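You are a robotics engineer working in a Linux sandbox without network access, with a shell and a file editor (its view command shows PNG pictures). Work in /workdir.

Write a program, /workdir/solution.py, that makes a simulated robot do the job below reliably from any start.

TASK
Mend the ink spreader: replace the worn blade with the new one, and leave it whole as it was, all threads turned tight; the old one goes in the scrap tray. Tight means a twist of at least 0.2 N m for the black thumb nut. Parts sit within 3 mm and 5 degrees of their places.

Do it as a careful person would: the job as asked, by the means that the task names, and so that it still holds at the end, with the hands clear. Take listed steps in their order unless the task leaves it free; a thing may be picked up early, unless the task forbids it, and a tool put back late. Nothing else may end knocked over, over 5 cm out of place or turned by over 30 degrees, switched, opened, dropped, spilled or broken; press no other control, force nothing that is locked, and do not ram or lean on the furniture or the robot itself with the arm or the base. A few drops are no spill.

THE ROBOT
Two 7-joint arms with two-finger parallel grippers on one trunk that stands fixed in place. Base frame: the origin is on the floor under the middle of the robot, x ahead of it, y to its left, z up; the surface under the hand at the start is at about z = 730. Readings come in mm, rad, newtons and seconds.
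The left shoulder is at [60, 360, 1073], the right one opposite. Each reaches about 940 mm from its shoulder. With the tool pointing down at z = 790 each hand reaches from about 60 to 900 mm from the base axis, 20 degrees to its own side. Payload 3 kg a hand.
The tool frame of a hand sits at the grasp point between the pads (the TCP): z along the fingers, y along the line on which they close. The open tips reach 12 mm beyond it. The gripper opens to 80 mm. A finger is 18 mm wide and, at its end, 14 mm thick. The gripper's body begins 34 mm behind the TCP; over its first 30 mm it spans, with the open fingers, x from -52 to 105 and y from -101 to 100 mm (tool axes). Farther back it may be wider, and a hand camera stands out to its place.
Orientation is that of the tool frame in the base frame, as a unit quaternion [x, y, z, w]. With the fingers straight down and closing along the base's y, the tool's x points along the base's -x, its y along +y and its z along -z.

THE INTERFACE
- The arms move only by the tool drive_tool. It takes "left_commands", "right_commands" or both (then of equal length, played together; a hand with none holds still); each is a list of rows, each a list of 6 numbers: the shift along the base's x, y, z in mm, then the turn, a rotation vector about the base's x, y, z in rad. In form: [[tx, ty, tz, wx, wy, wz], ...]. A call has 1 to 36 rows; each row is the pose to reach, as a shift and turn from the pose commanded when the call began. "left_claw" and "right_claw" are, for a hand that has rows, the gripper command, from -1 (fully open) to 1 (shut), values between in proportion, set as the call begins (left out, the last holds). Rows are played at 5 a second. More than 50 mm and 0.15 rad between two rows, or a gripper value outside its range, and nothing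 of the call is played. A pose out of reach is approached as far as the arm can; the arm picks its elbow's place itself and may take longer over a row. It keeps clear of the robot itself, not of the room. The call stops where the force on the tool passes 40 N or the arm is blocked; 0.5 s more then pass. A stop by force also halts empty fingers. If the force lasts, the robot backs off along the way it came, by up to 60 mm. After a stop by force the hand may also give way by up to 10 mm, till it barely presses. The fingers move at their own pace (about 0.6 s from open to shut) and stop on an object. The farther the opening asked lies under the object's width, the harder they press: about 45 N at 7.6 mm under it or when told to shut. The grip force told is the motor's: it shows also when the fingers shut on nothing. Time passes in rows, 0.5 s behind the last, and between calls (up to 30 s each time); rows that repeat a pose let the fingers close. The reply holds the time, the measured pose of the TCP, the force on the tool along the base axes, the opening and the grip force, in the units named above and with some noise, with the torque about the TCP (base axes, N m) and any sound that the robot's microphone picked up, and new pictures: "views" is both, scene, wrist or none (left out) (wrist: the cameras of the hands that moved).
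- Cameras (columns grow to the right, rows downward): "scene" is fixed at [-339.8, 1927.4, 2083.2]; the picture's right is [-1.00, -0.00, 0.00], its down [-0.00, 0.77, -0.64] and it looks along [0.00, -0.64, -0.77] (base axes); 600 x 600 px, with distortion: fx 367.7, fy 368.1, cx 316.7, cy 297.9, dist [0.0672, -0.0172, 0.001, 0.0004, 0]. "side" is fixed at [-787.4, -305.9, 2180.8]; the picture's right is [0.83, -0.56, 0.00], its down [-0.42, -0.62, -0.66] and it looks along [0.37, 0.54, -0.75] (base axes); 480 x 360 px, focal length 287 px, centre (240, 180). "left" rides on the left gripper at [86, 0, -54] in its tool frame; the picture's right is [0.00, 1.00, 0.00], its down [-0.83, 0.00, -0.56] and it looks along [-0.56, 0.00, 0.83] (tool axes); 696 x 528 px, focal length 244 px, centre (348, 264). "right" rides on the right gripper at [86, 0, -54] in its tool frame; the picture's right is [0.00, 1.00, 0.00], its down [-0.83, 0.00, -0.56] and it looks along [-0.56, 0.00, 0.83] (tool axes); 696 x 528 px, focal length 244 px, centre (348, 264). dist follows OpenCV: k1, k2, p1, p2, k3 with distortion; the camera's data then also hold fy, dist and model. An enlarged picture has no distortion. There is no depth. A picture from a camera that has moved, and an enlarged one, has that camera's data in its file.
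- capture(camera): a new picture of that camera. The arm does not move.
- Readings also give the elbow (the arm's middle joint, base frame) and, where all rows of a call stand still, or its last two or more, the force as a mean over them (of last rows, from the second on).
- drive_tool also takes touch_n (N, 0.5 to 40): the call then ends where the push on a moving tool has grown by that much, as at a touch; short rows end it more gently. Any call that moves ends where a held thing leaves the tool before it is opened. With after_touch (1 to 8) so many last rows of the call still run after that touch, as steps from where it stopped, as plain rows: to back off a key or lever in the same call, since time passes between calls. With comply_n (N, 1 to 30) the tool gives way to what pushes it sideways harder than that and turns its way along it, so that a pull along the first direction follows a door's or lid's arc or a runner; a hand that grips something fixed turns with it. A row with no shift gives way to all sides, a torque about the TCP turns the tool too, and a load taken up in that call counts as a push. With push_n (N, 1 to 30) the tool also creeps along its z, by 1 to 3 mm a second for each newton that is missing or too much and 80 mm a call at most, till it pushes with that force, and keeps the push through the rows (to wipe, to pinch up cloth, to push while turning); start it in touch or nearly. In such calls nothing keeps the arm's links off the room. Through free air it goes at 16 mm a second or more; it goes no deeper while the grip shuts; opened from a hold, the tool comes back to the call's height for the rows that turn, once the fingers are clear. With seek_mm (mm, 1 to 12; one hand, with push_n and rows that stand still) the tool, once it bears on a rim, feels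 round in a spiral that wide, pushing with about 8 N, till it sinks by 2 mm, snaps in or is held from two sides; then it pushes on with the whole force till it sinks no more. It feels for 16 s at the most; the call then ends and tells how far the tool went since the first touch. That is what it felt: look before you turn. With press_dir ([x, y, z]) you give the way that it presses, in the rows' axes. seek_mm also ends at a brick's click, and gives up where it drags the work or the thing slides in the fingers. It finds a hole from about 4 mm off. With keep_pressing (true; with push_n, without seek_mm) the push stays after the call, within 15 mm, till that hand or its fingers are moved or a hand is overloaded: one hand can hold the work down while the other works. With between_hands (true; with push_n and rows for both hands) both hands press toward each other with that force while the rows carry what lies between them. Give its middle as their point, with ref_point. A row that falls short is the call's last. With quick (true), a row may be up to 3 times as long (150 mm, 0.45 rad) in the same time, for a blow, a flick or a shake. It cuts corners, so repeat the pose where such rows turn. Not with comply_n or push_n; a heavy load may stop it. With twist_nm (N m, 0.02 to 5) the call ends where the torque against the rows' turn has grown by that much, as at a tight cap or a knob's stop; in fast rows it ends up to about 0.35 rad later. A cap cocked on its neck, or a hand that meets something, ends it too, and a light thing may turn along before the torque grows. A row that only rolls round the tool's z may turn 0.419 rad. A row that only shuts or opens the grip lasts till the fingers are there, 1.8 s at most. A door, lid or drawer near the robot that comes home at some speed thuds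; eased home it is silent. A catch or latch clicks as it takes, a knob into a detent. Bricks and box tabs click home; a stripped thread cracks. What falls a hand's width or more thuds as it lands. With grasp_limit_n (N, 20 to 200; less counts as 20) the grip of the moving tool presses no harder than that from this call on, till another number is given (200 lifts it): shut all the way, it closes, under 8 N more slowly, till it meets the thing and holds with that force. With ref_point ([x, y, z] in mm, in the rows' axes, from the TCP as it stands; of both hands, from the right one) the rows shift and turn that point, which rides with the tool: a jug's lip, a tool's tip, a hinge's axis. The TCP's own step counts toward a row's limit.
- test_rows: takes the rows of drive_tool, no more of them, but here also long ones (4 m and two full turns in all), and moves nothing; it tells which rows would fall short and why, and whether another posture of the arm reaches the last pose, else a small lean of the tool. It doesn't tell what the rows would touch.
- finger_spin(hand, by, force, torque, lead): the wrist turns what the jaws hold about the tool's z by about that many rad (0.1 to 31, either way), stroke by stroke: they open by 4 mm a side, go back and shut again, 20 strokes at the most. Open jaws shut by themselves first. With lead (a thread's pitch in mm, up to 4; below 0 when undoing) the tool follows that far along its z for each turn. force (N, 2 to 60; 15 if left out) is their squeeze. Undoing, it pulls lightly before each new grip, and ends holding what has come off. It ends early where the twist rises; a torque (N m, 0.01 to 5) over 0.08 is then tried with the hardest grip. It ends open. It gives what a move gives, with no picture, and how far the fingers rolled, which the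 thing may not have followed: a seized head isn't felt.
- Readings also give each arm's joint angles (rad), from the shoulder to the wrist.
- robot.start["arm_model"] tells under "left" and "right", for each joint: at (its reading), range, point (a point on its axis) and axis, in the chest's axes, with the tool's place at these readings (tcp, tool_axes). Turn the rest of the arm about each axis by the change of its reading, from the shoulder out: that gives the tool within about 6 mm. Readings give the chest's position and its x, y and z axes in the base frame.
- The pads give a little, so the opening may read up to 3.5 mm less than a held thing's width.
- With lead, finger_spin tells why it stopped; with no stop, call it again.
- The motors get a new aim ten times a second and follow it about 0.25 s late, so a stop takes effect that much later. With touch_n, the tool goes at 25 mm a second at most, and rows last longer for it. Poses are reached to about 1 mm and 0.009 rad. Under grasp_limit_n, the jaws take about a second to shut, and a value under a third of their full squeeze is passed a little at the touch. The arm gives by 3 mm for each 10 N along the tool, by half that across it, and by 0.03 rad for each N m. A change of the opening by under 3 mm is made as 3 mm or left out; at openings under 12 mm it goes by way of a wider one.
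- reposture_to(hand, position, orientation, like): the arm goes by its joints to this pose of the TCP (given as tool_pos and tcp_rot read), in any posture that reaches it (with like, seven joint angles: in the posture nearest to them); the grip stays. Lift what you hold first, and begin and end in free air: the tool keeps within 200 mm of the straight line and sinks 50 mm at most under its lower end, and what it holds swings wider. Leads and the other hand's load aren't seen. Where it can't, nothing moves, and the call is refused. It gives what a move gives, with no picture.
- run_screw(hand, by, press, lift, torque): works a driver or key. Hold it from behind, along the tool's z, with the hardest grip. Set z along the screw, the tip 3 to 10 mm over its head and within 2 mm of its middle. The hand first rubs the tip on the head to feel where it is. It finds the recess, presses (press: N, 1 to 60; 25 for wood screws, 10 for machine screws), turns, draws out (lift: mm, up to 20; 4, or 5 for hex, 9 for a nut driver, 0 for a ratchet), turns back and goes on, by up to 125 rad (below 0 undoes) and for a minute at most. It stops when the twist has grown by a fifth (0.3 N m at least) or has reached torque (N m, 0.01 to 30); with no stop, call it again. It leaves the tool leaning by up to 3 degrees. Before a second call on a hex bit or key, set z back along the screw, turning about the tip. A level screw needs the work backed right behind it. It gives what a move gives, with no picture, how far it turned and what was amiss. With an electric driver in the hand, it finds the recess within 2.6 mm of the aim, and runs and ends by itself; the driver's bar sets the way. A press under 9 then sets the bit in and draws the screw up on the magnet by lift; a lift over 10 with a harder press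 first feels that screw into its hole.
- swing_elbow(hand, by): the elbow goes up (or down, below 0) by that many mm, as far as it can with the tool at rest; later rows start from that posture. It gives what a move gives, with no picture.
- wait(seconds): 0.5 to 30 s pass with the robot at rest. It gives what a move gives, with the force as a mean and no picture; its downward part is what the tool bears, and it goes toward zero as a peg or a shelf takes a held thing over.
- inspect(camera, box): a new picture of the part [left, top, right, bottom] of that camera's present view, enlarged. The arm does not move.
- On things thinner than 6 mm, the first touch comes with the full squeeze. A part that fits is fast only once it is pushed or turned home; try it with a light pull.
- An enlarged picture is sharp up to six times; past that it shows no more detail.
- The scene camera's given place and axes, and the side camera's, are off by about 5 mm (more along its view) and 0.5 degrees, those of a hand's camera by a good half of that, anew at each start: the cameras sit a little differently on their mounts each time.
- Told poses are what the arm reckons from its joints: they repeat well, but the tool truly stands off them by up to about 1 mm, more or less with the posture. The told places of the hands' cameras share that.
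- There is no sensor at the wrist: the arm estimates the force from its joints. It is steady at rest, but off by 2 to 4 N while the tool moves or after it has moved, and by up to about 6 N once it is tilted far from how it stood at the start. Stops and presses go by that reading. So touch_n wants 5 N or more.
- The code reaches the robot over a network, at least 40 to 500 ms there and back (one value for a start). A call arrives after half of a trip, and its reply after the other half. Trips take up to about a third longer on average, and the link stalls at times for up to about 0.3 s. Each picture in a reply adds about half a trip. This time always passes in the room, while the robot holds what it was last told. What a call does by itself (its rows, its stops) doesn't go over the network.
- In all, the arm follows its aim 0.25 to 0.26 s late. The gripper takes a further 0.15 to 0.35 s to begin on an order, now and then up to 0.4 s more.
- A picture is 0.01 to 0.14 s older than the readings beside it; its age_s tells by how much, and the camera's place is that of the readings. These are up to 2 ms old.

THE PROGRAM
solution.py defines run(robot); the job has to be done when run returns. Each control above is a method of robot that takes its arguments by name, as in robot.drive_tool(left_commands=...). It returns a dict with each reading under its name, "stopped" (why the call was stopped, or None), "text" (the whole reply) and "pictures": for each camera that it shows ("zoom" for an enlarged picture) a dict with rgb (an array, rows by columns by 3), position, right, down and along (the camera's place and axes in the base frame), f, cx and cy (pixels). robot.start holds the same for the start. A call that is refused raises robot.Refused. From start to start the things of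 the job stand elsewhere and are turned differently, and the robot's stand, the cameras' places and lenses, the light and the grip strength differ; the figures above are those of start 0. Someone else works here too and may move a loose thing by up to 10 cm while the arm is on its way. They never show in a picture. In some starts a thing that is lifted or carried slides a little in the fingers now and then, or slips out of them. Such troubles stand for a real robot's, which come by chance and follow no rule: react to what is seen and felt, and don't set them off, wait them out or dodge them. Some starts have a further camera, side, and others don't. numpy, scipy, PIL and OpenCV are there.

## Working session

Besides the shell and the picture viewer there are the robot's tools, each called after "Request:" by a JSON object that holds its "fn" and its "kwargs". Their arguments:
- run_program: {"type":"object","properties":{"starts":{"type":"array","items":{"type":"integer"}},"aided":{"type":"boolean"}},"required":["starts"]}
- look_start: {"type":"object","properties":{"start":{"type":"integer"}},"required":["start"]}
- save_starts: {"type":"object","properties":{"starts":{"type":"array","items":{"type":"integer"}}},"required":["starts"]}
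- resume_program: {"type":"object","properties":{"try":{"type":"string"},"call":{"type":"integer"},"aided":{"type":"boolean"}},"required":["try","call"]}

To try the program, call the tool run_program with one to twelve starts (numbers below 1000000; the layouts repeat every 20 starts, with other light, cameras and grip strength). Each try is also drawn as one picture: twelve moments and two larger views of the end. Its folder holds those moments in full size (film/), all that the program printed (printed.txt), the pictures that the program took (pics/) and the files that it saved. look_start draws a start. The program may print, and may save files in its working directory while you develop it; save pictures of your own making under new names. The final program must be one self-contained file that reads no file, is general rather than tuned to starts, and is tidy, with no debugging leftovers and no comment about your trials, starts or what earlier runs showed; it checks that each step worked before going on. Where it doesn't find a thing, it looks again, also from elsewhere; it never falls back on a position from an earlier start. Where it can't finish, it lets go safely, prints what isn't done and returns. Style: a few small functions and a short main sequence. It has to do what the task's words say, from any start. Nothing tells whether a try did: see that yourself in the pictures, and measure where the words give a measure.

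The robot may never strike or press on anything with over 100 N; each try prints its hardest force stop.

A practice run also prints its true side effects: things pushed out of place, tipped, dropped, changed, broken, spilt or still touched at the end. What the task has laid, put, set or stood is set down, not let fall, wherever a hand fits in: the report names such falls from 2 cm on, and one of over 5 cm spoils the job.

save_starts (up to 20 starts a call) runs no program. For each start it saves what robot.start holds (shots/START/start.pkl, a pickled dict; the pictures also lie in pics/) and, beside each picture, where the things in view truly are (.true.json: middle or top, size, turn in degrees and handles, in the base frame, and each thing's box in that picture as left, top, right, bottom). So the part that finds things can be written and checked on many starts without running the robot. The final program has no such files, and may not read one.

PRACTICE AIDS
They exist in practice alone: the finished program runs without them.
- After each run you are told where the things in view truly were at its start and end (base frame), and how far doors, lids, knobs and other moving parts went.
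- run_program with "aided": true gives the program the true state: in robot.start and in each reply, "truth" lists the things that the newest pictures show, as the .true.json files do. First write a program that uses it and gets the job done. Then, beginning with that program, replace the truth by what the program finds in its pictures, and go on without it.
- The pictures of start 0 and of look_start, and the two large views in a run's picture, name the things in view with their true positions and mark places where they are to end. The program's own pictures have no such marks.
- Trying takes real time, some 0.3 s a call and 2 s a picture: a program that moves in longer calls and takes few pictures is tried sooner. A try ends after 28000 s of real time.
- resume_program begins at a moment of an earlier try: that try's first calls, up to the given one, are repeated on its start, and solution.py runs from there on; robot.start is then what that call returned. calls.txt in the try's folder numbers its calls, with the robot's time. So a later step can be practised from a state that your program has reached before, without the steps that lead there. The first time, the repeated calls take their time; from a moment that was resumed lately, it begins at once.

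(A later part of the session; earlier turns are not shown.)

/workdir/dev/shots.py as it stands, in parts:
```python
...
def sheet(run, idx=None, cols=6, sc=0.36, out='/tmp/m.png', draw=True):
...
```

Request:
{"fn": "run_program", "kwargs": {"starts": [82,83,84,85,86,87,88,89,90,91,92,93]}}

```text
start 82: the program ran to its end; ended at 1513 s after 796 calls; force stops 0; side effects: none; picture: runs/033_start82/film.png
truly, at the start (base frame, mm): new blade middle [594.0, -324.0, 734.0], turned 180.0 degrees; long clamp bar middle [681.0, -60.0, 768.0], turned -90.0 degrees; black thumb nut middle [681.0, 5.0, 780.0], turned -90.0 degrees; black thumb nut middle [681.0, -60.0, 780.0], turned -90.0 degrees; black thumb nut middle [681.0, -125.0, 780.0], turned -90.0 degrees; worn blade middle [668.0, -60.0, 758.0], turned -90.0 degrees; blade scrap top [822.0, 224.0, 734.0], turned -82.0 degrees; drop block middle [650.0, 390.0, 742.0], turned -100.0 degrees; red lock middle [545.0, 440.0, 740.0], turned -75.0 degrees; letter t block middle [755.0, 395.0, 742.0], turned 80.0 degrees; scrap tray middle [822.0, 224.0, 742.0], turned -82.0 degrees; red thumb nut middle [580.0, -635.0, 737.0], turned -90.0 degrees; red thumb nut middle [645.0, -635.0, 737.0], turned -90.0 degrees; squeegee handle middle [715.0, -60.0, 760.0], turned -90.0 degrees; letter r block middle [545.0, 550.0, 742.0], turned -165.0 degrees; short clamp bar middle [780.0, -635.0, 735.0], turned 1.0 degrees
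truly, at the end (base frame, mm): new blade middle [668.0, -59.0, 758.0], turned -90.0 degrees; long clamp bar middle [682.0, -59.0, 768.0], turned -90.0 degrees; black thumb nut middle [681.0, 6.0, 780.0], turned -88.0 degrees; black thumb nut middle [681.0, -59.0, 780.0], turned -91.0 degrees; black thumb nut middle [681.0, -124.0, 780.0], turned -88.0 degrees; worn blade middle [817.0, 223.0, 738.0], turned 8.0 degrees; blade scrap top [822.0, 224.0, 734.0], turned -82.0 degrees; red lock middle [545.0, 440.0, 740.0], turned -75.0 degrees; letter r block middle [545.0, 550.0, 742.0], turned -165.0 degrees; drop block middle [650.0, 390.0, 742.0], turned -100.0 degrees; red thumb nut middle [580.0, -635.0, 737.0], turned -90.0 degrees; letter n block middle [540.0, 670.0, 742.0], turned -82.0 degrees; red thumb nut middle [645.0, -635.0, 737.0], turned -90.0 degrees; corner guide middle [595.0, -710.0, 738.0], turned 4.0 degrees
The blade is replaced and the three nuts are tight.

start 83: the program ran to its end; ended at 1358 s after 796 calls; force stops 0; side effects: none; picture: runs/033_start83/film.png
truly, at the start (base frame, mm): new blade middle [449.0, -154.0, 734.0], turned 105.0 degrees; long clamp bar middle [581.0, -60.0, 768.0], turned -90.0 degrees; black thumb nut middle [581.0, 5.0, 780.0], turned -90.0 degrees; black thumb nut middle [581.0, -60.0, 780.0], turned -90.0 degrees; black thumb nut middle [581.0, -125.0, 780.0], turned -90.0 degrees; worn blade middle [568.0, -60.0, 758.0], turned -90.0 degrees; blade scrap top [511.0, 208.0, 734.0], turned -86.0 degrees; scrap tray middle [511.0, 208.0, 742.0], turned -86.0 degrees; drop block middle [550.0, 390.0, 742.0], turned -100.0 degrees; squeegee handle middle [615.0, -60.0,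 760.0], turned -90.0 degrees; letter t block middle [655.0, 395.0, 742.0], turned 80.0 degrees; red lock middle [445.0, 440.0, 740.0], turned -75.0 degrees; red thumb nut middle [545.0, -635.0, 737.0], turned -90.0 degrees; red thumb nut middle [480.0, -635.0, 737.0], turned -90.0 degrees
truly, at the end (base frame, mm): new blade middle [569.0, -59.0, 758.0], turned -90.0 degrees; long clamp bar middle [581.0, -60.0, 768.0], turned -91.0 degrees; black thumb nut middle [581.0, 6.0, 780.0], turned -92.0 degrees; black thumb nut middle [581.0, -59.0, 780.0], turned 166.0 degrees; black thumb nut middle [581.0, -124.0, 780.0], turned 157.0 degrees; worn blade middle [510.0, 209.0, 738.0], turned 4.0 degrees; blade scrap top [510.0, 208.0, 734.0], turned -86.0 degrees; red lock middle [445.0, 440.0, 740.0], turned -75.0 degrees; letter r block middle [445.0, 550.0, 742.0], turned -165.0 degrees; drop block middle [550.0, 390.0, 742.0], turned -100.0 degrees; red thumb nut middle [480.0, -635.0, 737.0], turned -90.0 degrees; scrap tray middle [510.0, 208.0, 742.0], turned -86.0 degrees; letter n block middle [440.0, 670.0, 742.0], turned -82.0 degrees; letter t block middle [655.0, 395.0, 742.0], turned 80.0 degrees; red thumb nut middle [545.0, -635.0, 737.0], turned -90.0 degrees; corner guide middle [495.0, -710.0, 738.0], turned 4.0 degrees
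The blade is replaced and the three nuts are tight.

start 84: the program ran to its end; ended at 1290 s after 799 calls; force stops 0; side effects: none; picture: runs/033_start84/film.png
truly, at the start (base frame, mm): new blade middle [735.0, -151.0, 734.0], turned -151.0 degrees; long clamp bar middle [681.0, 90.0, 768.0], turned -90.0 degrees; black thumb nut middle [681.0, 155.0, 780.0], turned -90.0 degrees; black thumb nut middle [681.0, 90.0, 780.0], turned -90.0 degrees; black thumb nut middle [681.0, 25.0, 780.0], turned -90.0 degrees; worn blade middle [668.0, 90.0, 758.0], turned -90.0 degrees; blade scrap top [633.0, 368.0, 734.0], turned -98.0 degrees; scrap tray middle [633.0, 368.0, 742.0], turned -98.0 degrees; squeegee handle middle [715.0, 90.0, 760.0], turned -90.0 degrees; drop block middle [650.0, 540.0, 742.0], turned -100.0 degrees; red lock middle [545.0, 590.0, 740.0], turned -75.0 degrees; red thumb nut middle [580.0, -485.0, 737.0], turned -90.0 degrees; letter t block middle [755.0, 545.0, 742.0], turned 80.0 degrees; red thumb nut middle [645.0, -485.0, 737.0], turned -90.0 degrees
truly, at the end (base frame, mm): new blade middle [668.0, 91.0, 758.0], turned -90.0 degrees; long clamp bar middle [681.0, 91.0, 768.0], turned -90.0 degrees; black thumb nut middle [681.0, 155.0, 780.0], turned -91.0 degrees; black thumb nut middle [681.0, 90.0, 780.0], turned -84.0 degrees; black thumb nut middle [681.0, 25.0, 780.0], turned -90.0 degrees; worn blade middle [631.0, 368.0, 738.0], turned -9.0 degrees; blade scrap top [632.0, 368.0, 734.0], turned -98.0 degrees; red thumb nut middle [580.0, -485.0, 737.0], turned -90.0 degrees; red lock middle [545.0, 590.0, 740.0], turned -75.0 degrees; corner guide middle [595.0, -560.0, 738.0],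 turned 4.0 degrees; scrap tray middle [632.0, 368.0, 742.0], turned -98.0 degrees; red thumb nut middle [645.0, -485.0, 737.0], turned -90.0 degrees; drop block middle [650.0, 540.0, 742.0], turned -100.0 degrees; corner guide middle [677.0, -560.0, 738.0], turned -85.0 degrees; letter r block middle [545.0, 700.0, 742.0], turned -165.0 degrees
The blade is replaced and the three nuts are tight.

start 85: the program ran to its end; ended at 1324 s after 790 calls; force stops 0; side effects: none; picture: runs/033_start85/film.png
truly, at the start (base frame, mm): new blade middle [626.0, 176.0, 734.0], turned 70.0 degrees; long clamp bar middle [731.0, 90.0, 768.0], turned -90.0 degrees; black thumb nut middle [731.0, 155.0, 780.0], turned -90.0 degrees; black thumb nut middle [731.0, 90.0, 780.0], turned -90.0 degrees; black thumb nut middle [731.0, 25.0, 780.0], turned -90.0 degrees; worn blade middle [718.0, 90.0, 758.0], turned -90.0 degrees; blade scrap top [733.0, 380.0, 734.0], turned -101.0 degrees; scrap tray middle [733.0, 380.0, 742.0], turned -101.0 degrees; drop block middle [700.0, 540.0, 742.0], turned -100.0 degrees; red lock middle [595.0, 590.0, 740.0], turned -75.0 degrees; squeegee handle middle [765.0, 90.0, 760.0], turned -90.0 degrees; letter t block middle [805.0, 545.0, 742.0], turned 80.0 degrees
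truly, at the end (base frame, mm): new blade middle [718.0, 90.0, 758.0], turned -90.0 degrees; long clamp bar middle [731.0, 90.0, 768.0], turned -90.0 degrees; black thumb nut middle [730.0, 155.0, 780.0], turned -81.0 degrees; black thumb nut middle [731.0, 90.0, 780.0], turned -86.0 degrees; black thumb nut middle [732.0, 25.0, 780.0], turned -87.0 degrees; worn blade middle [731.0, 381.0, 738.0], turned -11.0 degrees; blade scrap top [733.0, 380.0, 734.0], turned -101.0 degrees; red thumb nut middle [630.0, -485.0, 737.0], turned -90.0 degrees; red lock middle [595.0, 590.0, 740.0], turned -75.0 degrees; corner guide middle [645.0, -560.0, 738.0], turned 4.0 degrees; red thumb nut middle [695.0, -485.0, 737.0], turned -90.0 degrees; drop block middle [700.0, 540.0, 742.0], turned -100.0 degrees; scrap tray middle [733.0, 380.0, 742.0], turned -101.0 degrees; letter r block middle [595.0, 700.0, 742.0], turned -165.0 degrees; corner guide middle [727.0, -560.0, 738.0], turned -85.0 degrees
The blade is replaced and the three nuts are tight.

start 86: the program ran to its end; ended at 1345 s after 785 calls; force stops 0; side effects: none; picture: runs/033_start86/film.png
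truly, at the start (base frame, mm): new blade middle [635.0, -201.0, 734.0], turned -180.0 degrees; long clamp bar middle [731.0, 40.0, 768.0], turned -90.0 degrees; black thumb nut middle [731.0, 105.0, 780.0], turned -90.0 degrees; black thumb nut middle [731.0, 40.0, 780.0], turned -90.0 degrees; black thumb nut middle [731.0, -25.0, 780.0], turned -90.0 degrees; worn blade middle [718.0, 40.0, 758.0], turned -90.0 degrees; blade scrap top [667.0, 286.0, 734.0], turned -83.0 degrees; squeegee handle middle [765.0, 40.0, 760.0], turned -90.0 degrees; scrap tray middle [667.0, 286.0, 742.0], turned -83.0 degrees; red lock middle [595.0, 540.0, 740.0], turned -75.0 degrees
truly, at the end (base frame, mm): new blade middle [718.0, 42.0, 758.0], turned -90.0 degrees; long clamp bar middle [731.0, 41.0, 768.0], turned -90.0 degrees; black thumb nut middle [731.0, 106.0, 780.0], turned -89.0 degrees; black thumb nut middle [731.0, 41.0, 780.0], turned -105.0 degrees; black thumb nut middle [731.0, -24.0, 780.0], turned -86.0 degrees; worn blade middle [667.0, 287.0, 738.0], turned 7.0 degrees; blade scrap top [667.0, 286.0, 734.0], turned -83.0 degrees; red lock middle [595.0, 540.0, 740.0], turned -75.0 degrees; red thumb nut middle [630.0, -535.0, 737.0], turned -90.0 degrees; letter r block middle [595.0, 650.0, 742.0], turned -165.0 degrees; scrap tray middle [667.0, 286.0, 742.0], turned -83.0 degrees; drop block middle [700.0, 490.0, 742.0], turned -100.0 degrees; corner guide middle [645.0, -610.0, 738.0], turned 4.0 degrees; red thumb nut middle [695.0, -535.0, 737.0], turned -90.0 degrees
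The blade is replaced and the three nuts are tight.

start 87: the program ran to its end; ended at 1543 s after 795 calls; force stops 0; side effects: none; picture: runs/033_start87/film.png
truly, at the start (base frame, mm): new blade middle [585.0, -196.0, 734.0], turned -6.0 degrees; long clamp bar middle [681.0, 40.0, 768.0], turned -90.0 degrees; black thumb nut middle [681.0, 105.0, 780.0], turned -90.0 degrees; black thumb nut middle [681.0, 40.0, 780.0], turned -90.0 degrees; black thumb nut middle [681.0, -25.0, 780.0], turned -90.0 degrees; worn blade middle [668.0, 40.0, 758.0], turned -90.0 degrees; blade scrap top [742.0, 346.0, 734.0], turned -75.0 degrees; scrap tray middle [742.0, 346.0, 742.0], turned -75.0 degrees; squeegee handle middle [715.0, 40.0, 760.0], turned -90.0 degrees; drop block middle [650.0, 490.0, 742.0], turned -100.0 degrees
truly, at the end (base frame, mm): new blade middle [668.0, 40.0, 758.0], turned -90.0 degrees; long clamp bar middle [681.0, 40.0, 768.0], turned -90.0 degrees; black thumb nut middle [680.0, 105.0, 780.0], turned -93.0 degrees; black thumb nut middle [681.0, 40.0, 780.0], turned -94.0 degrees; black thumb nut middle [681.0, -25.0, 780.0], turned -92.0 degrees; worn blade middle [741.0, 346.0, 738.0], turned 16.0 degrees; blade scrap top [742.0, 346.0, 734.0], turned -75.0 degrees; red lock middle [545.0, 540.0, 740.0], turned -75.0 degrees; red thumb nut middle [580.0, -535.0, 737.0], turned -90.0 degrees; drop block middle [650.0, 490.0, 742.0], turned -100.0 degrees; letter r block middle [545.0, 650.0, 742.0], turned -165.0 degrees; red thumb nut middle [645.0, -535.0, 737.0], turned -90.0 degrees; corner guide middle [595.0, -610.0, 738.0], turned 4.0 degrees; corner guide middle [677.0, -610.0, 738.0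], turned -85.0 degrees
The blade is replaced and the three nuts are tight.

start 88: the program ran to its end; ended at 1330 s after 799 calls; force stops 0; side effects: none; picture: runs/033_start88/film.png
truly, at the start (base frame, mm): new blade middle [605.0, -324.0, 734.0], turned 164.0 degrees; long clamp bar middle [631.0, -110.0, 768.0], turned -90.0 degrees; black thumb nut middle [631.0, -45.0, 780.0], turned -90.0 degrees; black thumb nut middle [631.0, -110.0, 780.0], turned -90.0 degrees; black thumb nut middle [631.0, -175.0, 780.0], turned -90.0 degrees; worn blade middle [618.0, -110.0, 758.0], turned -90.0 degrees; blade scrap top [578.0, 159.0, 734.0], turned -85.0 degrees; scrap tray middle [578.0, 159.0, 742.0], turned -85.0 degrees; squeegee handle middle [665.0, -110.0, 760.0], turned -90.0 degrees; drop block middle [600.0, 340.0, 742.0], turned -100.0 degrees; letter t block middle [705.0, 345.0, 742.0], turned 80.0 degrees; red lock middle [495.0, 390.0, 740.0], turned -75.0 degrees; squeegee leaflet middle [918.0, -71.0, 863.0], turned -97.0 degrees; red thumb nut middle [530.0, -685.0, 737.0], turned -90.0 degrees
truly, at the end (base frame, mm): new blade middle [618.0, -109.0, 758.0], turned -91.0 degrees; long clamp bar middle [631.0, -109.0, 768.0], turned -91.0 degrees; black thumb nut middle [632.0, -44.0, 780.0], turned -90.0 degrees; black thumb nut middle [631.0, -109.0, 780.0], turned -89.0 degrees; black thumb nut middle [631.0, -174.0, 780.0], turned -87.0 degrees; worn blade middle [578.0, 160.0, 738.0], turned 5.0 degrees; blade scrap top [579.0, 159.0, 734.0], turned -85.0 degrees; red lock middle [495.0, 390.0, 740.0], turned -75.0 degrees; letter r block middle [495.0, 500.0, 742.0], turned -165.0 degrees; drop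 block middle [600.0, 340.0, 742.0], turned -100.0 degrees; letter n block middle [490.0, 620.0, 742.0], turned -82.0 degrees; red thumb nut middle [530.0, -685.0, 737.0], turned -90.0 degrees; letter t block middle [705.0, 345.0, 742.0], turned 80.0 degrees; scrap tray middle [579.0, 159.0, 742.0], turned -85.0 degrees; red thumb nut middle [595.0, -685.0, 737.0], turned -90.0 degrees; leaf block middle [495.0, 740.0, 742.0], turned -10.0 degrees
The blade is replaced and the three nuts are tight.

start 89: the program ran to its end; ended at 1273 s after 790 calls; force stops 0; side effects: none; picture: runs/033_start89/film.png
truly, at the start (base frame, mm): new blade middle [501.0, -271.0, 734.0], turned -168.0 degrees; long clamp bar middle [581.0, -60.0, 768.0], turned -90.0 degrees; black thumb nut middle [581.0, 5.0, 780.0], turned -90.0 degrees; black thumb nut middle [581.0, -60.0, 780.0], turned -90.0 degrees; black thumb nut middle [581.0, -125.0, 780.0], turned -90.0 degrees; worn blade middle [568.0, -60.0, 758.0], turned -90.0 degrees; blade scrap top [628.0, 189.0, 734.0], turned -97.0 degrees; squeegee leaflet middle [791.0, -162.0, 863.0], turned -87.0 degrees; scrap tray middle [628.0, 189.0, 742.0], turned -97.0 degrees; squeegee handle middle [615.0, -60.0, 760.0], turned -90.0 degrees; drop block middle [550.0, 390.0, 742.0], turned -100.0 degrees; letter t block middle [655.0, 395.0, 742.0], turned 80.0 degrees; red lock middle [445.0, 440.0, 740.0], turned -75.0 degrees; red thumb nut middle [545.0, -635.0, 737.0], turned -90.0 degrees; red thumb nut middle [480.0, -635.0, 737.0], turned -90.0 degrees
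truly, at the end (base frame, mm): new blade middle [569.0, -59.0, 758.0], turned -90.0 degrees; long clamp bar middle [581.0, -59.0, 768.0], turned -90.0 degrees; black thumb nut middle [581.0, 6.0, 780.0], turned -91.0 degrees; black thumb nut middle [581.0, -59.0, 780.0], turned -93.0 degrees; black thumb nut middle [581.0, -124.0, 780.0], turned -89.0 degrees; worn blade middle [627.0, 189.0, 738.0], turned -7.0 degrees; blade scrap top [628.0, 189.0, 734.0], turned -97.0 degrees; red lock middle [445.0, 440.0, 740.0], turned -75.0 degrees; letter r block middle [445.0, 550.0, 742.0], turned -165.0 degrees; drop block middle [550.0, 390.0, 742.0], turned -100.0 degrees; red thumb nut middle [480.0, -635.0, 737.0], turned -90.0 degrees; letter n block middle [440.0, 670.0, 742.0], turned -82.0 degrees; letter t block middle [655.0, 395.0, 742.0], turned 80.0 degrees; red thumb nut middle [545.0, -635.0, 737.0], turned -90.0 degrees; corner guide middle [495.0, -710.0, 738.0], turned 4.0 degrees; scrap tray middle [628.0, 189.0, 742.0], turned -97.0 degrees
The blade is replaced and the three nuts are tight.

start 90: the program ran to its end; ended at 1548 s after 763 calls; force stops 0; side effects: none; picture: runs/033_start90/film.png
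truly, at the start (base frame, mm): new blade middle [467.0, 20.0, 734.0], turned 86.0 degrees; long clamp bar middle [581.0, -10.0, 768.0], turned -90.0 degrees; black thumb nut middle [581.0, 55.0, 780.0], turned -90.0 degrees; black thumb nut middle [581.0, -10.0, 780.0], turned -90.0 degrees; black thumb nut middle [581.0, -75.0, 780.0], turned -90.0 degrees; worn blade middle [568.0, -10.0, 758.0], turned -90.0 degrees; blade scrap top [629.0, 277.0, 734.0], turned -102.0 degrees; squeegee handle middle [615.0, -10.0, 760.0], turned -90.0 degrees; scrap tray middle [629.0, 277.0, 742.0], turned -102.0 degrees; drop block middle [550.0, 440.0, 742.0], turned -100.0 degrees; squeegee leaflet middle [868.0, -101.0, 863.0], turned -98.0 degrees; letter t block middle [655.0, 445.0, 742.0], turned 80.0 degrees; red lock middle [445.0, 490.0, 740.0], turned -75.0 degrees
truly, at the end (base frame, mm): new blade middle [568.0, -10.0, 758.0], turned -90.0 degrees; long clamp bar middle [581.0, -9.0, 768.0], turned -90.0 degrees; black thumb nut middle [581.0, 55.0, 780.0], turned -86.0 degrees; black thumb nut middle [581.0, -10.0, 780.0], turned -105.0 degrees; black thumb nut middle [581.0, -75.0, 780.0], turned -89.0 degrees; worn blade middle [629.0, 279.0, 738.0], turned -12.0 degrees; blade scrap top [629.0, 278.0, 734.0], turned -102.0 degrees; red lock middle [445.0, 490.0, 740.0], turned -75.0 degrees; drop block middle [550.0, 440.0, 742.0], turned -100.0 degrees; letter r block middle [445.0, 600.0, 742.0], turned -165.0 degrees; red thumb nut middle [480.0, -585.0, 737.0], turned -90.0 degrees; red thumb nut middle [545.0, -585.0, 737.0], turned -90.0 degrees; letter t block middle [655.0, 445.0, 742.0], turned 80.0 degrees; corner guide middle [495.0, -660.0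, 738.0], turned 4.0 degrees; scrap tray middle [629.0, 278.0, 742.0], turned -102.0 degrees; corner guide middle [577.0, -660.0, 738.0], turned -85.0 degrees
The blade is replaced and the three nuts are tight.

start 91: the program ran to its end; ended at 1375 s after 798 calls; force stops 0; side effects: none; picture: runs/033_start91/film.png
truly, at the start (base frame, mm): new blade middle [653.0, -199.0, 734.0], turned 116.0 degrees; long clamp bar middle [681.0, 40.0, 768.0], turned -90.0 degrees; black thumb nut middle [681.0, 105.0, 780.0], turned -90.0 degrees; black thumb nut middle [681.0, 40.0, 780.0], turned -90.0 degrees; black thumb nut middle [681.0, -25.0, 780.0], turned -90.0 degrees; worn blade middle [668.0, 40.0, 758.0], turned -90.0 degrees; blade scrap top [704.0, 320.0, 734.0], turned -82.0 degrees; scrap tray middle [704.0, 320.0, 742.0], turned -82.0 degrees; drop block middle [650.0, 490.0, 742.0], turned -100.0 degrees; squeegee handle middle [715.0, 40.0, 760.0], turned -90.0 degrees; letter t block middle [755.0, 495.0, 742.0], turned 80.0 degrees; red lock middle [545.0, 540.0, 740.0], turned -75.0 degrees
truly, at the end (base frame, mm): new blade middle [668.0, 41.0, 758.0], turned -90.0 degrees; long clamp bar middle [681.0, 40.0, 768.0], turned -90.0 degrees; black thumb nut middle [681.0, 105.0, 780.0], turned -88.0 degrees; black thumb nut middle [681.0, 40.0, 780.0], turned -85.0 degrees; black thumb nut middle [681.0, -25.0, 780.0], turned -85.0 degrees; worn blade middle [702.0, 318.0, 738.0], turned 9.0 degrees; blade scrap top [703.0, 319.0, 734.0], turned -82.0 degrees; red lock middle [545.0, 540.0, 740.0], turned -75.0 degrees; red thumb nut middle [580.0, -535.0, 737.0], turned -90.0 degrees; drop block middle [650.0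, 490.0, 742.0], turned -100.0 degrees; letter r block middle [545.0, 650.0, 742.0], turned -165.0 degrees; red thumb nut middle [645.0, -535.0, 737.0], turned -90.0 degrees; corner guide middle [595.0, -610.0, 738.0], turned 4.0 degrees; scrap tray middle [703.0, 319.0, 742.0], turned -82.0 degrees; corner guide middle [677.0, -610.0, 738.0], turned -85.0 degrees
The blade is replaced and the three nuts are tight.

start 92: the program ran to its end; ended at 643 s after 345 calls; force stops 0; side effects: none; picture: runs/033_start92/film.png
truly, at the start (base frame, mm): new blade middle [442.0, -76.0, 734.0], turned 93.0 degrees; long clamp bar middle [581.0, 40.0, 768.0], turned -90.0 degrees; black thumb nut middle [581.0, 105.0, 780.0], turned -90.0 degrees; black thumb nut middle [581.0, 40.0, 780.0], turned -90.0 degrees; black thumb nut middle [581.0, -25.0, 780.0], turned -90.0 degrees; worn blade middle [568.0, 40.0, 758.0], turned -90.0 degrees; blade scrap top [531.0, 244.0, 734.0], turned -70.0 degrees; scrap tray middle [531.0, 244.0, 742.0], turned -70.0 degrees; drop block middle [550.0, 490.0, 742.0], turned -100.0 degrees; letter t block middle [655.0, 495.0, 742.0], turned 80.0 degrees; squeegee handle middle [615.0, 40.0, 760.0], turned -90.0 degrees; red lock middle [445.0, 540.0, 740.0], turned -75.0 degrees; squeegee leaflet middle [853.0, 85.0, 863.0], turned -86.0 degrees
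truly, at the end (base frame, mm): new blade middle [442.0, -76.0, 734.0], turned 93.0 degrees; long clamp bar middle [495.0, -197.0, 735.0], turned -90.0 degrees; black thumb nut middle [428.0, 108.0, 737.0], turned -4.0 degrees; black thumb nut middle [393.0, 71.0, 737.0], turned -1.0 degrees; black thumb nut middle [385.0, -17.0, 737.0], turned -109.0 degrees; worn blade middle [543.0, 28.0, 758.0], turned -66.0 degrees; blade scrap top [531.0, 244.0, 734.0], turned -70.0 degrees; red lock middle [445.0, 540.0, 740.0], turned -75.0 degrees; red thumb nut middle [480.0, -535.0, 737.0], turned -90.0 degrees; drop block middle [550.0, 490.0, 742.0], turned -100.0 degrees; red thumb nut middle [545.0, -535.0, 737.0], turned -90.0 degrees; corner guide middle [495.0, -610.0, 738.0], turned 4.0 degrees; scrap tray middle [531.0, 244.0, 742.0], turned -70.0 degrees; letter r block middle [445.0, 650.0, 742.0], turned -165.0 degrees; corner guide middle [577.0, -610.0, 738.0], turned -85.0 degrees; letter t block middle [655.0, 495.0, 742.0], turned 80.0 degrees
retry: scrap_worn_blade the worn blade slipped out of the hand
retry: scrap_worn_blade the hand does not hold the worn blade
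retry: scrap_worn_blade something is in the way of the worn blade
retry: scrap_worn_blade something is in the way of the worn blade
retry: scrap_worn_blade something is in the way of the worn blade
Stopped while putting the worn blade in the scrap tray: something is in the way of the worn blade. Not done: putting the worn blade in the scrap tray; fitting the new blade; fitting the clamp bar; screwing nut 1 on; screwing nut 3 on; screwing nut 2 on

start 93: the program ran to its end; ended at 1418 s after 812 calls; force stops 0; side effects: none; picture: runs/033_start93/film.png
truly, at the start (base frame, mm): new blade middle [565.0, -302.0, 734.0], turned 82.0 degrees; long clamp bar middle [581.0, -60.0, 768.0], turned -90.0 degrees; black thumb nut middle [581.0, 5.0, 780.0], turned -90.0 degrees; black thumb nut middle [581.0, -60.0, 780.0], turned -90.0 degrees; black thumb nut middle [581.0, -125.0, 780.0], turned -90.0 degrees; worn blade middle [568.0, -60.0, 758.0], turned -90.0 degrees; blade scrap top [570.0, 204.0, 734.0], turned -98.0 degrees; scrap tray middle [570.0, 204.0, 742.0], turned -98.0 degrees; squeegee handle middle [615.0, -60.0, 760.0], turned -90.0 degrees; drop block middle [550.0, 390.0, 742.0], turned -100.0 degrees; letter t block middle [655.0, 395.0, 742.0], turned 80.0 degrees; red lock middle [445.0, 440.0, 740.0], turned -75.0 degrees; squeegee leaflet middle [864.0, -15.0, 863.0], turned -78.0 degrees; red thumb nut middle [480.0, -635.0, 737.0], turned -90.0 degrees; red thumb nut middle [545.0, -635.0, 737.0], turned -90.0 degrees
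truly, at the end (base frame, mm): new blade middle [568.0, -59.0, 758.0], turned -90.0 degrees; long clamp bar middle [581.0, -59.0, 768.0], turned -89.0 degrees; black thumb nut middle [580.0, 5.0, 780.0], turned -86.0 degrees; black thumb nut middle [581.0, -60.0, 780.0], turned -90.0 degrees; black thumb nut middle [582.0, -125.0, 780.0], turned -85.0 degrees; worn blade middle [567.0, 205.0, 738.0], turned -8.0 degrees; blade scrap top [570.0, 204.0, 734.0], turned -98.0 degrees; red lock middle [445.0, 440.0, 740.0], turned -75.0 degrees; letter r block middle [445.0, 550.0, 742.0], turned -165.0 degrees; drop block middle [550.0, 390.0, 742.0], turned -100.0 degrees; red thumb nut middle [480.0, -635.0, 737.0], turned -90.0 degrees; letter n block middle [440.0, 670.0, 742.0], turned -82.0 degrees; letter t block middle [655.0, 395.0, 742.0], turned 80.0 degrees; red thumb nut middle [545.0, -635.0, 737.0], turned -90.0 degrees; scrap tray middle [570.0, 204.0, 742.0], turned -98.0 degrees; corner guide middle [495.0, -710.0, 738.0], turned 4.0 degrees
The blade is replaced and the three nuts are tight.
```

```bash
cd /workdir; sed -n '/===== 7/,$p' runs/033_start92/log.txt | cut -c1-260; cat dev/shots.py; ls runs/033_start92 | tail -50 | tr '\n' ' '
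```

```text
===== 7 putting the worn blade in the scrap tray calls 248
    oblong 64 scrap tray [531.33 243.17 754.8 ] 20.0 0.94
   found  
    settle 0 [-0.04 -0.16  0.  ] [ 0.16 -0.16 -0.04]
  at grip l t 500.1 [568.4  39.9 769.6] yaw -90.0 w 63.6 0.0 F [ 1.  -1.5  0.3] Tz 0.0 q [ 0.6  0.   2.  -1. ]  
TROUBLE the worn blade slipped out of the hand
   strip 67 worn blade Row(middle=array([578.25,  40.19, 781.8 ]), along=array([ 0.01, -1.  , -0.02])) 0.72 [np.float32(0.75410604), np.float32(0.74055296)]
   found  perched
    oblong 68 scrap tray [531.33 243.17 754.8 ] 20.0 0.94
   found  
   ends [249.15  60.71] [780.27 783.33]
   strip 70 worn blade Row(middle=array([576.75,  41.59, 783.8 ]), along=array([-0.02, -1.  ,  0.02])) 0.69 [np.float32(0.7539573), np.float32(0.75348586)]
   found  perched
    match 71 hole_outline [575.24 -23.39 784.81] [2.22 2.6 ] 0.41 
    match 72 hole_outline [576.75  41.59 783.8 ] [0.85 1.34] 0.62 
    match 73 hole_outline [578.26 106.56 782.79] [-0.29 -0.32] 0.78 
   measure worn blade [ 1.29 -0.35 -2.42] [-1.2   0.01 -0.31] 0.07
    settle 2 [ 0.07 -0.21 -0.1 ] [-0.1  -0.08  0.22]
  at grip l t 553.5 [564.6  17.1 782.5] yaw -90.5 w 64.0 0.1 F [ 0.5  0.  -0.2] Tz -0.02 q [ 0.5  0.1  2.  -1. ]  
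TROUBLE the hand does not hold the worn blade
  SHORT of [568.2  16.7 817.8] False [0.534, 0.576, 0.061, 1.993, -0.042, 0.562, -0.958]
   l t 560.0 [564.1  17.7 809.8] yaw -90.5 w 23.0 0.1 F [ 0.7 -1.1 -0.5] Tz -0.08 q [ 0.5  0.1  2.  -1. ]  
    oblong 75 scrap tray [531.33 243.17 754.8 ] 20.0 0.95
   found  
   ends [245.86  59.59] [785.35 782.25]
   strip 77 worn blade Row(middle=array([553.75,  32.39, 765.8 ]), along=array([ 0.4 , -0.9 ,  0.17])) 0.27 [np.float32(0.6313076), np.float32(0.5800118)]
   found fitted 
    settle 0 [0.06 0.04 0.  ] [-0.   -0.16 -0.04]
  at grip l t 588.8 [569.1  39.7 772.6] yaw -90.0 w 64.0 0.1 F [ 2.6 -1.   0. ] Tz -0.01 q [ 0.4  0.1  2.  -0.9] stopped in row 18 (left hand): TOUCH 
TROUBLE something is in the way of the worn blade
    oblong 79 scrap tray [531.33 243.17 754.8 ] 20.0 0.95
   found  
    settle 1 [0.26 0.04 0.2 ] [-0.16  0.16 -0.2 ]
  at grip l t 610.5 [568.4  39.8 772.7] yaw -89.8 w 64.0 0.6 F [ 1.  -0.9 -0.2] Tz 0.03 q [ 0.4  0.1  2.  -0.9] stopped in row 18 (left hand): TOUCH 
TROUBLE something is in the way of the worn blade
    oblong 81 scrap tray [531.33 243.17 754.8 ] 20.0 0.95
   found  
    settle 2 [ 0.06 -0.16  0.1 ] [ 0.    0.16 -0.2 ]
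  at grip l t 632.8 [568.6  39.7 772.6] yaw -89.8 w 64.0 0.0 F [ 1.1 -0.3 -0.7] Tz 0.05 q [ 0.4  0.1  2.  -0.9] stopped in row 17 (left hand): TOUCH 
TROUBLE something is in the way of the worn blade
import pickle, glob, cv2, numpy as np, sys; sys.path.insert(0, "/workdir/dev")
def load(run): return [dict(pickle.load(open(f,'rb')),file=f) for f in sorted(glob.glob(f'/workdir/runs/{run}/shot*.pkl'))]
def mont(ims, out, cols, sc=1., labels=None):
    o=[]
    for i,a in enumerate(ims):
        a=cv2.resize(np.ascontiguousarray(a),None,fx=sc,fy=sc,interpolation=cv2.INTER_AREA if sc<1 else cv2.INTER_CUBIC) if sc!=1 else np.array(a)
        if a.ndim==2: a=np.dstack([a]*3)
        if labels: cv2.putText(a,str(labels[i]),(3,12),0,0.42,(255,255,0),1)
        o.append(a)
    H=max(a.shape[0] for a in o)+2; W=max(a.shape[1] for a in o)+2
    o=[np.pad(a,((0,H-a.shape[0]),(0,W-a.shape[1]),(0,0))) for a in o]
    while len(o)%cols: o.append(np.zeros_like(o[0]))
    cv2.imwrite(out,np.vstack([np.hstack(o[i:i+cols]) for i in range(0,len(o),cols)])[...,::-1])
def sheet(run, idx=None, cols=6, sc=0.36, out='/tmp/m.png', draw=True):
    import os; cwd=os.getcwd(); os.chdir('/tmp'); import main as M; os.chdir(cwd)
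    S={int(s['file'][-7:-4]):s for s in load(run)}; ims=[]; lab=[]
    for i in (idx or sorted(S)):
        s=S[i]; im=np.ascontiguousarray(s['rgb']).copy()
        if 'guess' in s and draw:
            v=M.View(s,s['tool'],s['mount'])
            for u in v.project(getattr(M,s['tag'])(s['guess']+s.get('shift',0),v.eye)[:,0]): cv2.circle(im,tuple(int(round(x)) for x in u),2,(255,0,255),-1)
        ims.append(cv2.resize(im,(int(696*sc),int(528*sc)),interpolation=cv2.INTER_AREA)); lab.append('%d %s %s'%(i,s['tag'][:4],'%.2f'%s['score'] if 'score' in s else ''))
    mont(ims,out,cols,1,lab)
shot042.pkl shot043.pkl shot044.pkl shot045.pkl shot046.pkl shot047.pkl shot048.pkl shot049.pkl shot050.pkl shot051.pkl shot052.pkl shot053.pkl shot054.pkl shot055.pkl shot056.pkl shot057.pkl shot058.pkl shot059.pkl shot060.pkl shot061.pkl shot062.pkl shot063.pkl shot064.pkl shot065.pkl shot066.pkl shot067.pkl shot068.pkl shot069.pkl shot070.pkl shot071.pkl shot072.pkl shot073.pkl shot074.pkl shot075.pkl shot076.pkl shot077.pkl shot078.pkl shot079.pkl shot080.pkl shot081.pkl shot082.pkl solution.py state00.pkl state01.pkl state02.pkl state03.pkl state04.pkl state05.pkl state06.pkl state07.pkl 
```

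View /workdir/runs/033_start92/film.png

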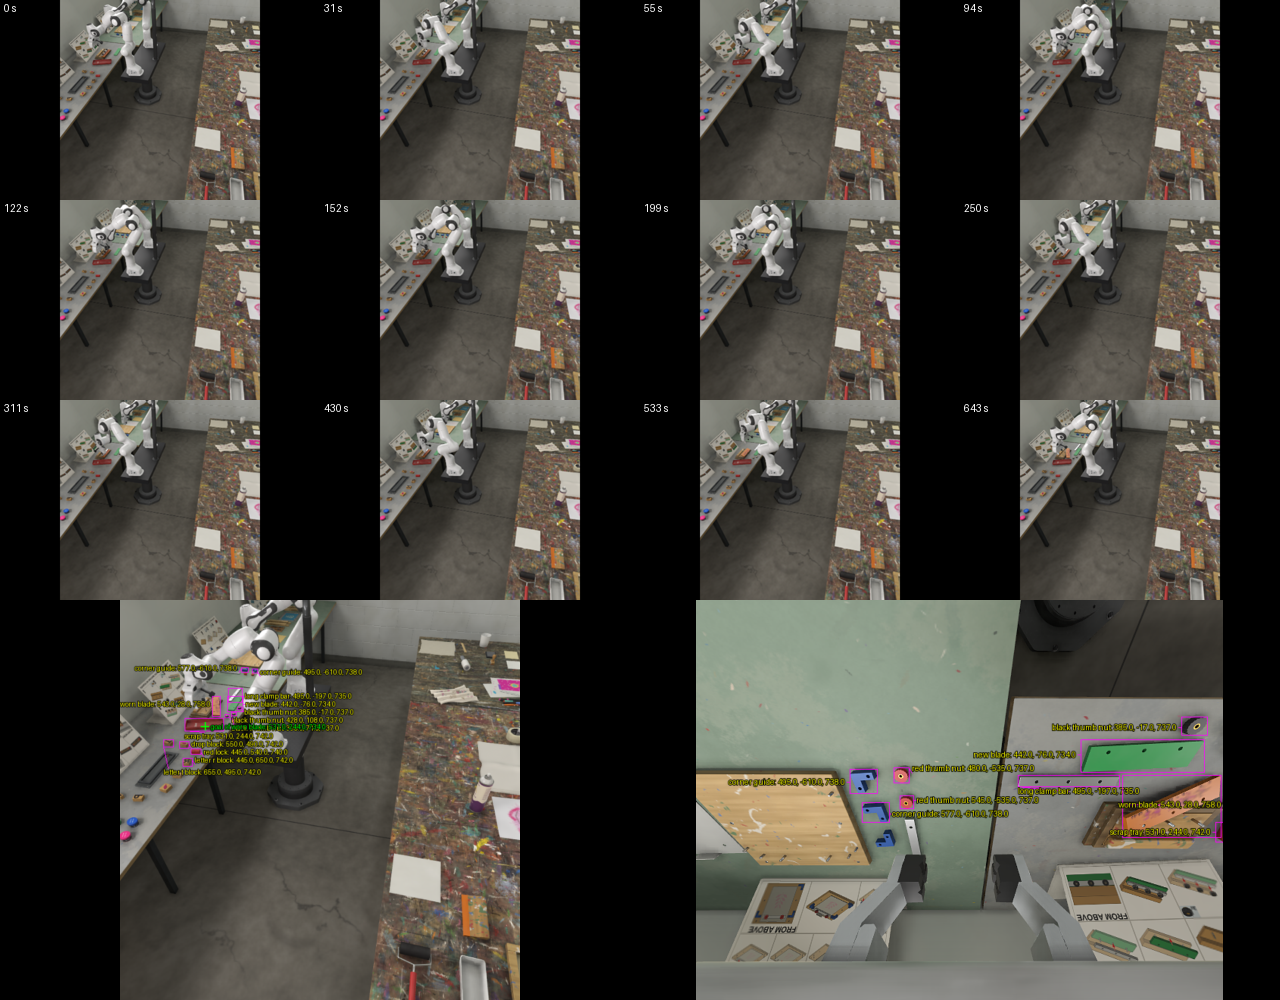

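```bash
cd /workdir/dev; python3 -c "
from shots import *
sheet('033_start92', [65,66,67,71,72,73,74,76,77], cols=3, sc=0.66)"
```

```text
(no output)
```

View /tmp/m.png

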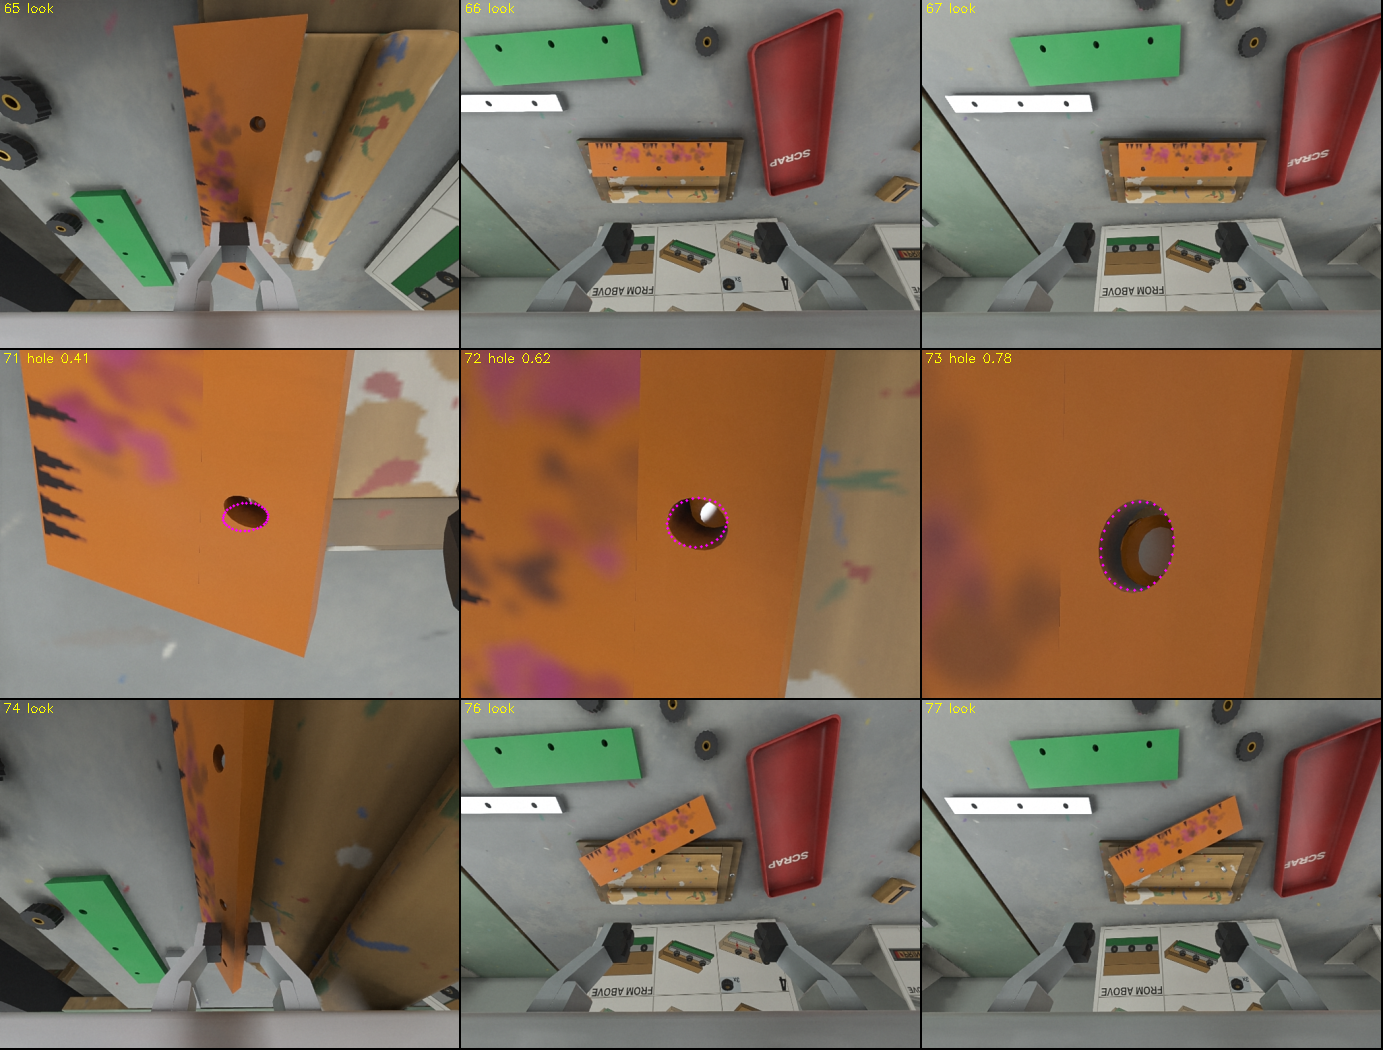

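```bash
cd /workdir; cat dev/x_rake.py; cat dev/x_slip.py; sed -n 255,310p runs/033_start92/calls.txt | cut -c1-150
```

```text
def _run(robot):
    job = restore(robot, STATE); r = robot.wait(seconds=0.5)
    for a in job.arms: a.read(r)
    arm = min(job.arms, key=lambda a: a.pos[2])
    job.bar.loose = Row(arm.pos, job.studs.along)
    arm.rise()
    print(attempt(robot, job, job.lift_bar))

import random
SLIP = dict(nut=0.2, strip=0.5, most=4)
_Job = Job
class Job(_Job):
    def __init__(s, robot):
        super().__init__(robot); robot.job = s
        robot.rnd = random.Random(int(s.arms[0].first_view.rgb.sum()) + SEED)
SEED = 1
class Counted(Counted):
    due = None; carried = None; drops = 0; now = 0
    def drive_tool(s, **o):
        side = 'left' if 'left_commands' in o else 'right'; arm = s.job.arms[side == 'right']; key = side + '_commands'; rows = np.array(o[key]); part = arm.load
        def play(**k): s.calls += 1; return s._r.drive_tool(**k)
        if part is not s.carried:
            s.carried, s.due = part, None
            if part and not part.perched and s.drops < SLIP['most'] and s.rnd.random() < SLIP['nut' if part.is_nut else 'strip']:
                s.due = s.rnd.uniform(0, 22) + (0 if part.is_nut and not part.loose else 8)
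        if s.due is None or not np.abs(rows).max() or 'push_n' in o: return play(**o)
        if s.due > len(rows) - 1: s.due -= len(rows) - 1; return play(**o)
        k = int(s.due); s.due = None; base = np.zeros(6)
        if k:
            r = play(**dict(o, **{key: rows[:k].tolist()})); base = rows[k - 1]
            if r['stopped']: return r
        rest = [np.r_[q[:3] - base[:3], (Rotation.from_rotvec(q[3:]) * Rotation.from_rotvec(base[3:]).inv()).as_rotvec()].tolist() for q in rows[k:k + 2]]
        r = play(**dict(o, **{key: rest, side + '_claw': 1 - (part.width + 6) / 40})); s.drops += 1
        r = play(**{key: [[0] * 6] * 6}); r = play(**{key: [[0] * 6], side + '_claw': 1})
        s.calls += 1; c = s._r.capture(camera='scene')
        name = {'thumb nut': 'black thumb nut', 'clamp bar': 'long clamp bar'}.get(part.name, part.name)
        note('DROP', len(SHOTS), part.name, part.stud, 'hand', np.round(np.array(r[side + '_tool_pos']) - s.job.studs.middle), [(np.round(np.array(t['centre']) - s.job.studs.middle).tolist(), t['yaw'], t['tilt']) for t in c.get('truth', []) if t['name'].endswith(name)])
        return dict(r, stopped='the held thing left the tool')
255 496.1 s drive_tool
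256 500.1 s drive_tool
257 501.9 s drive_tool
258 504.5 s drive_tool
259 505.6 s wait
260 505.7 s capture
261 507.2 s drive_tool
262 508.5 s drive_tool
263 509.7 s drive_tool
264 513.0 s drive_tool
265 514.1 s wait
266 514.2 s capture
267 515.9 s drive_tool
268 517.1 s wait
269 517.2 s capture
270 521.8 s drive_tool
271 524.5 s drive_tool
272 525.6 s wait
273 525.7 s capture
274 526.9 s drive_tool
275 528.9 s drive_tool
276 530.0 s wait
277 530.2 s capture
278 531.9 s drive_tool
279 533.0 s wait
280 533.2 s capture
281 538.4 s drive_tool
282 541.9 s drive_tool
283 543.0 s wait
284 543.2 s inspect
285 544.5 s wait
286 544.7 s inspect
287 546.0 s wait
288 546.2 s inspect
289 547.5 s drive_tool
290 548.5 s drive_tool
291 553.5 s drive_tool
292 555.0 s drive_tool
293 556.1 s wait
294 556.2 s capture
295 558.7 s drive_tool
296 560.0 s drive_tool
297 561.0 s drive_tool
298 562.5 s drive_tool
299 565.9 s drive_tool
300 567.0 s wait
301 567.1 s capture
302 568.4 s drive_tool
303 570.4 s drive_tool
304 571.6 s wait
305 571.7 s capture
306 573.5 s drive_tool
307 574.6 s wait
308 574.8 s capture
309 579.8 s drive_tool
310 583.2 s drive_tool
```

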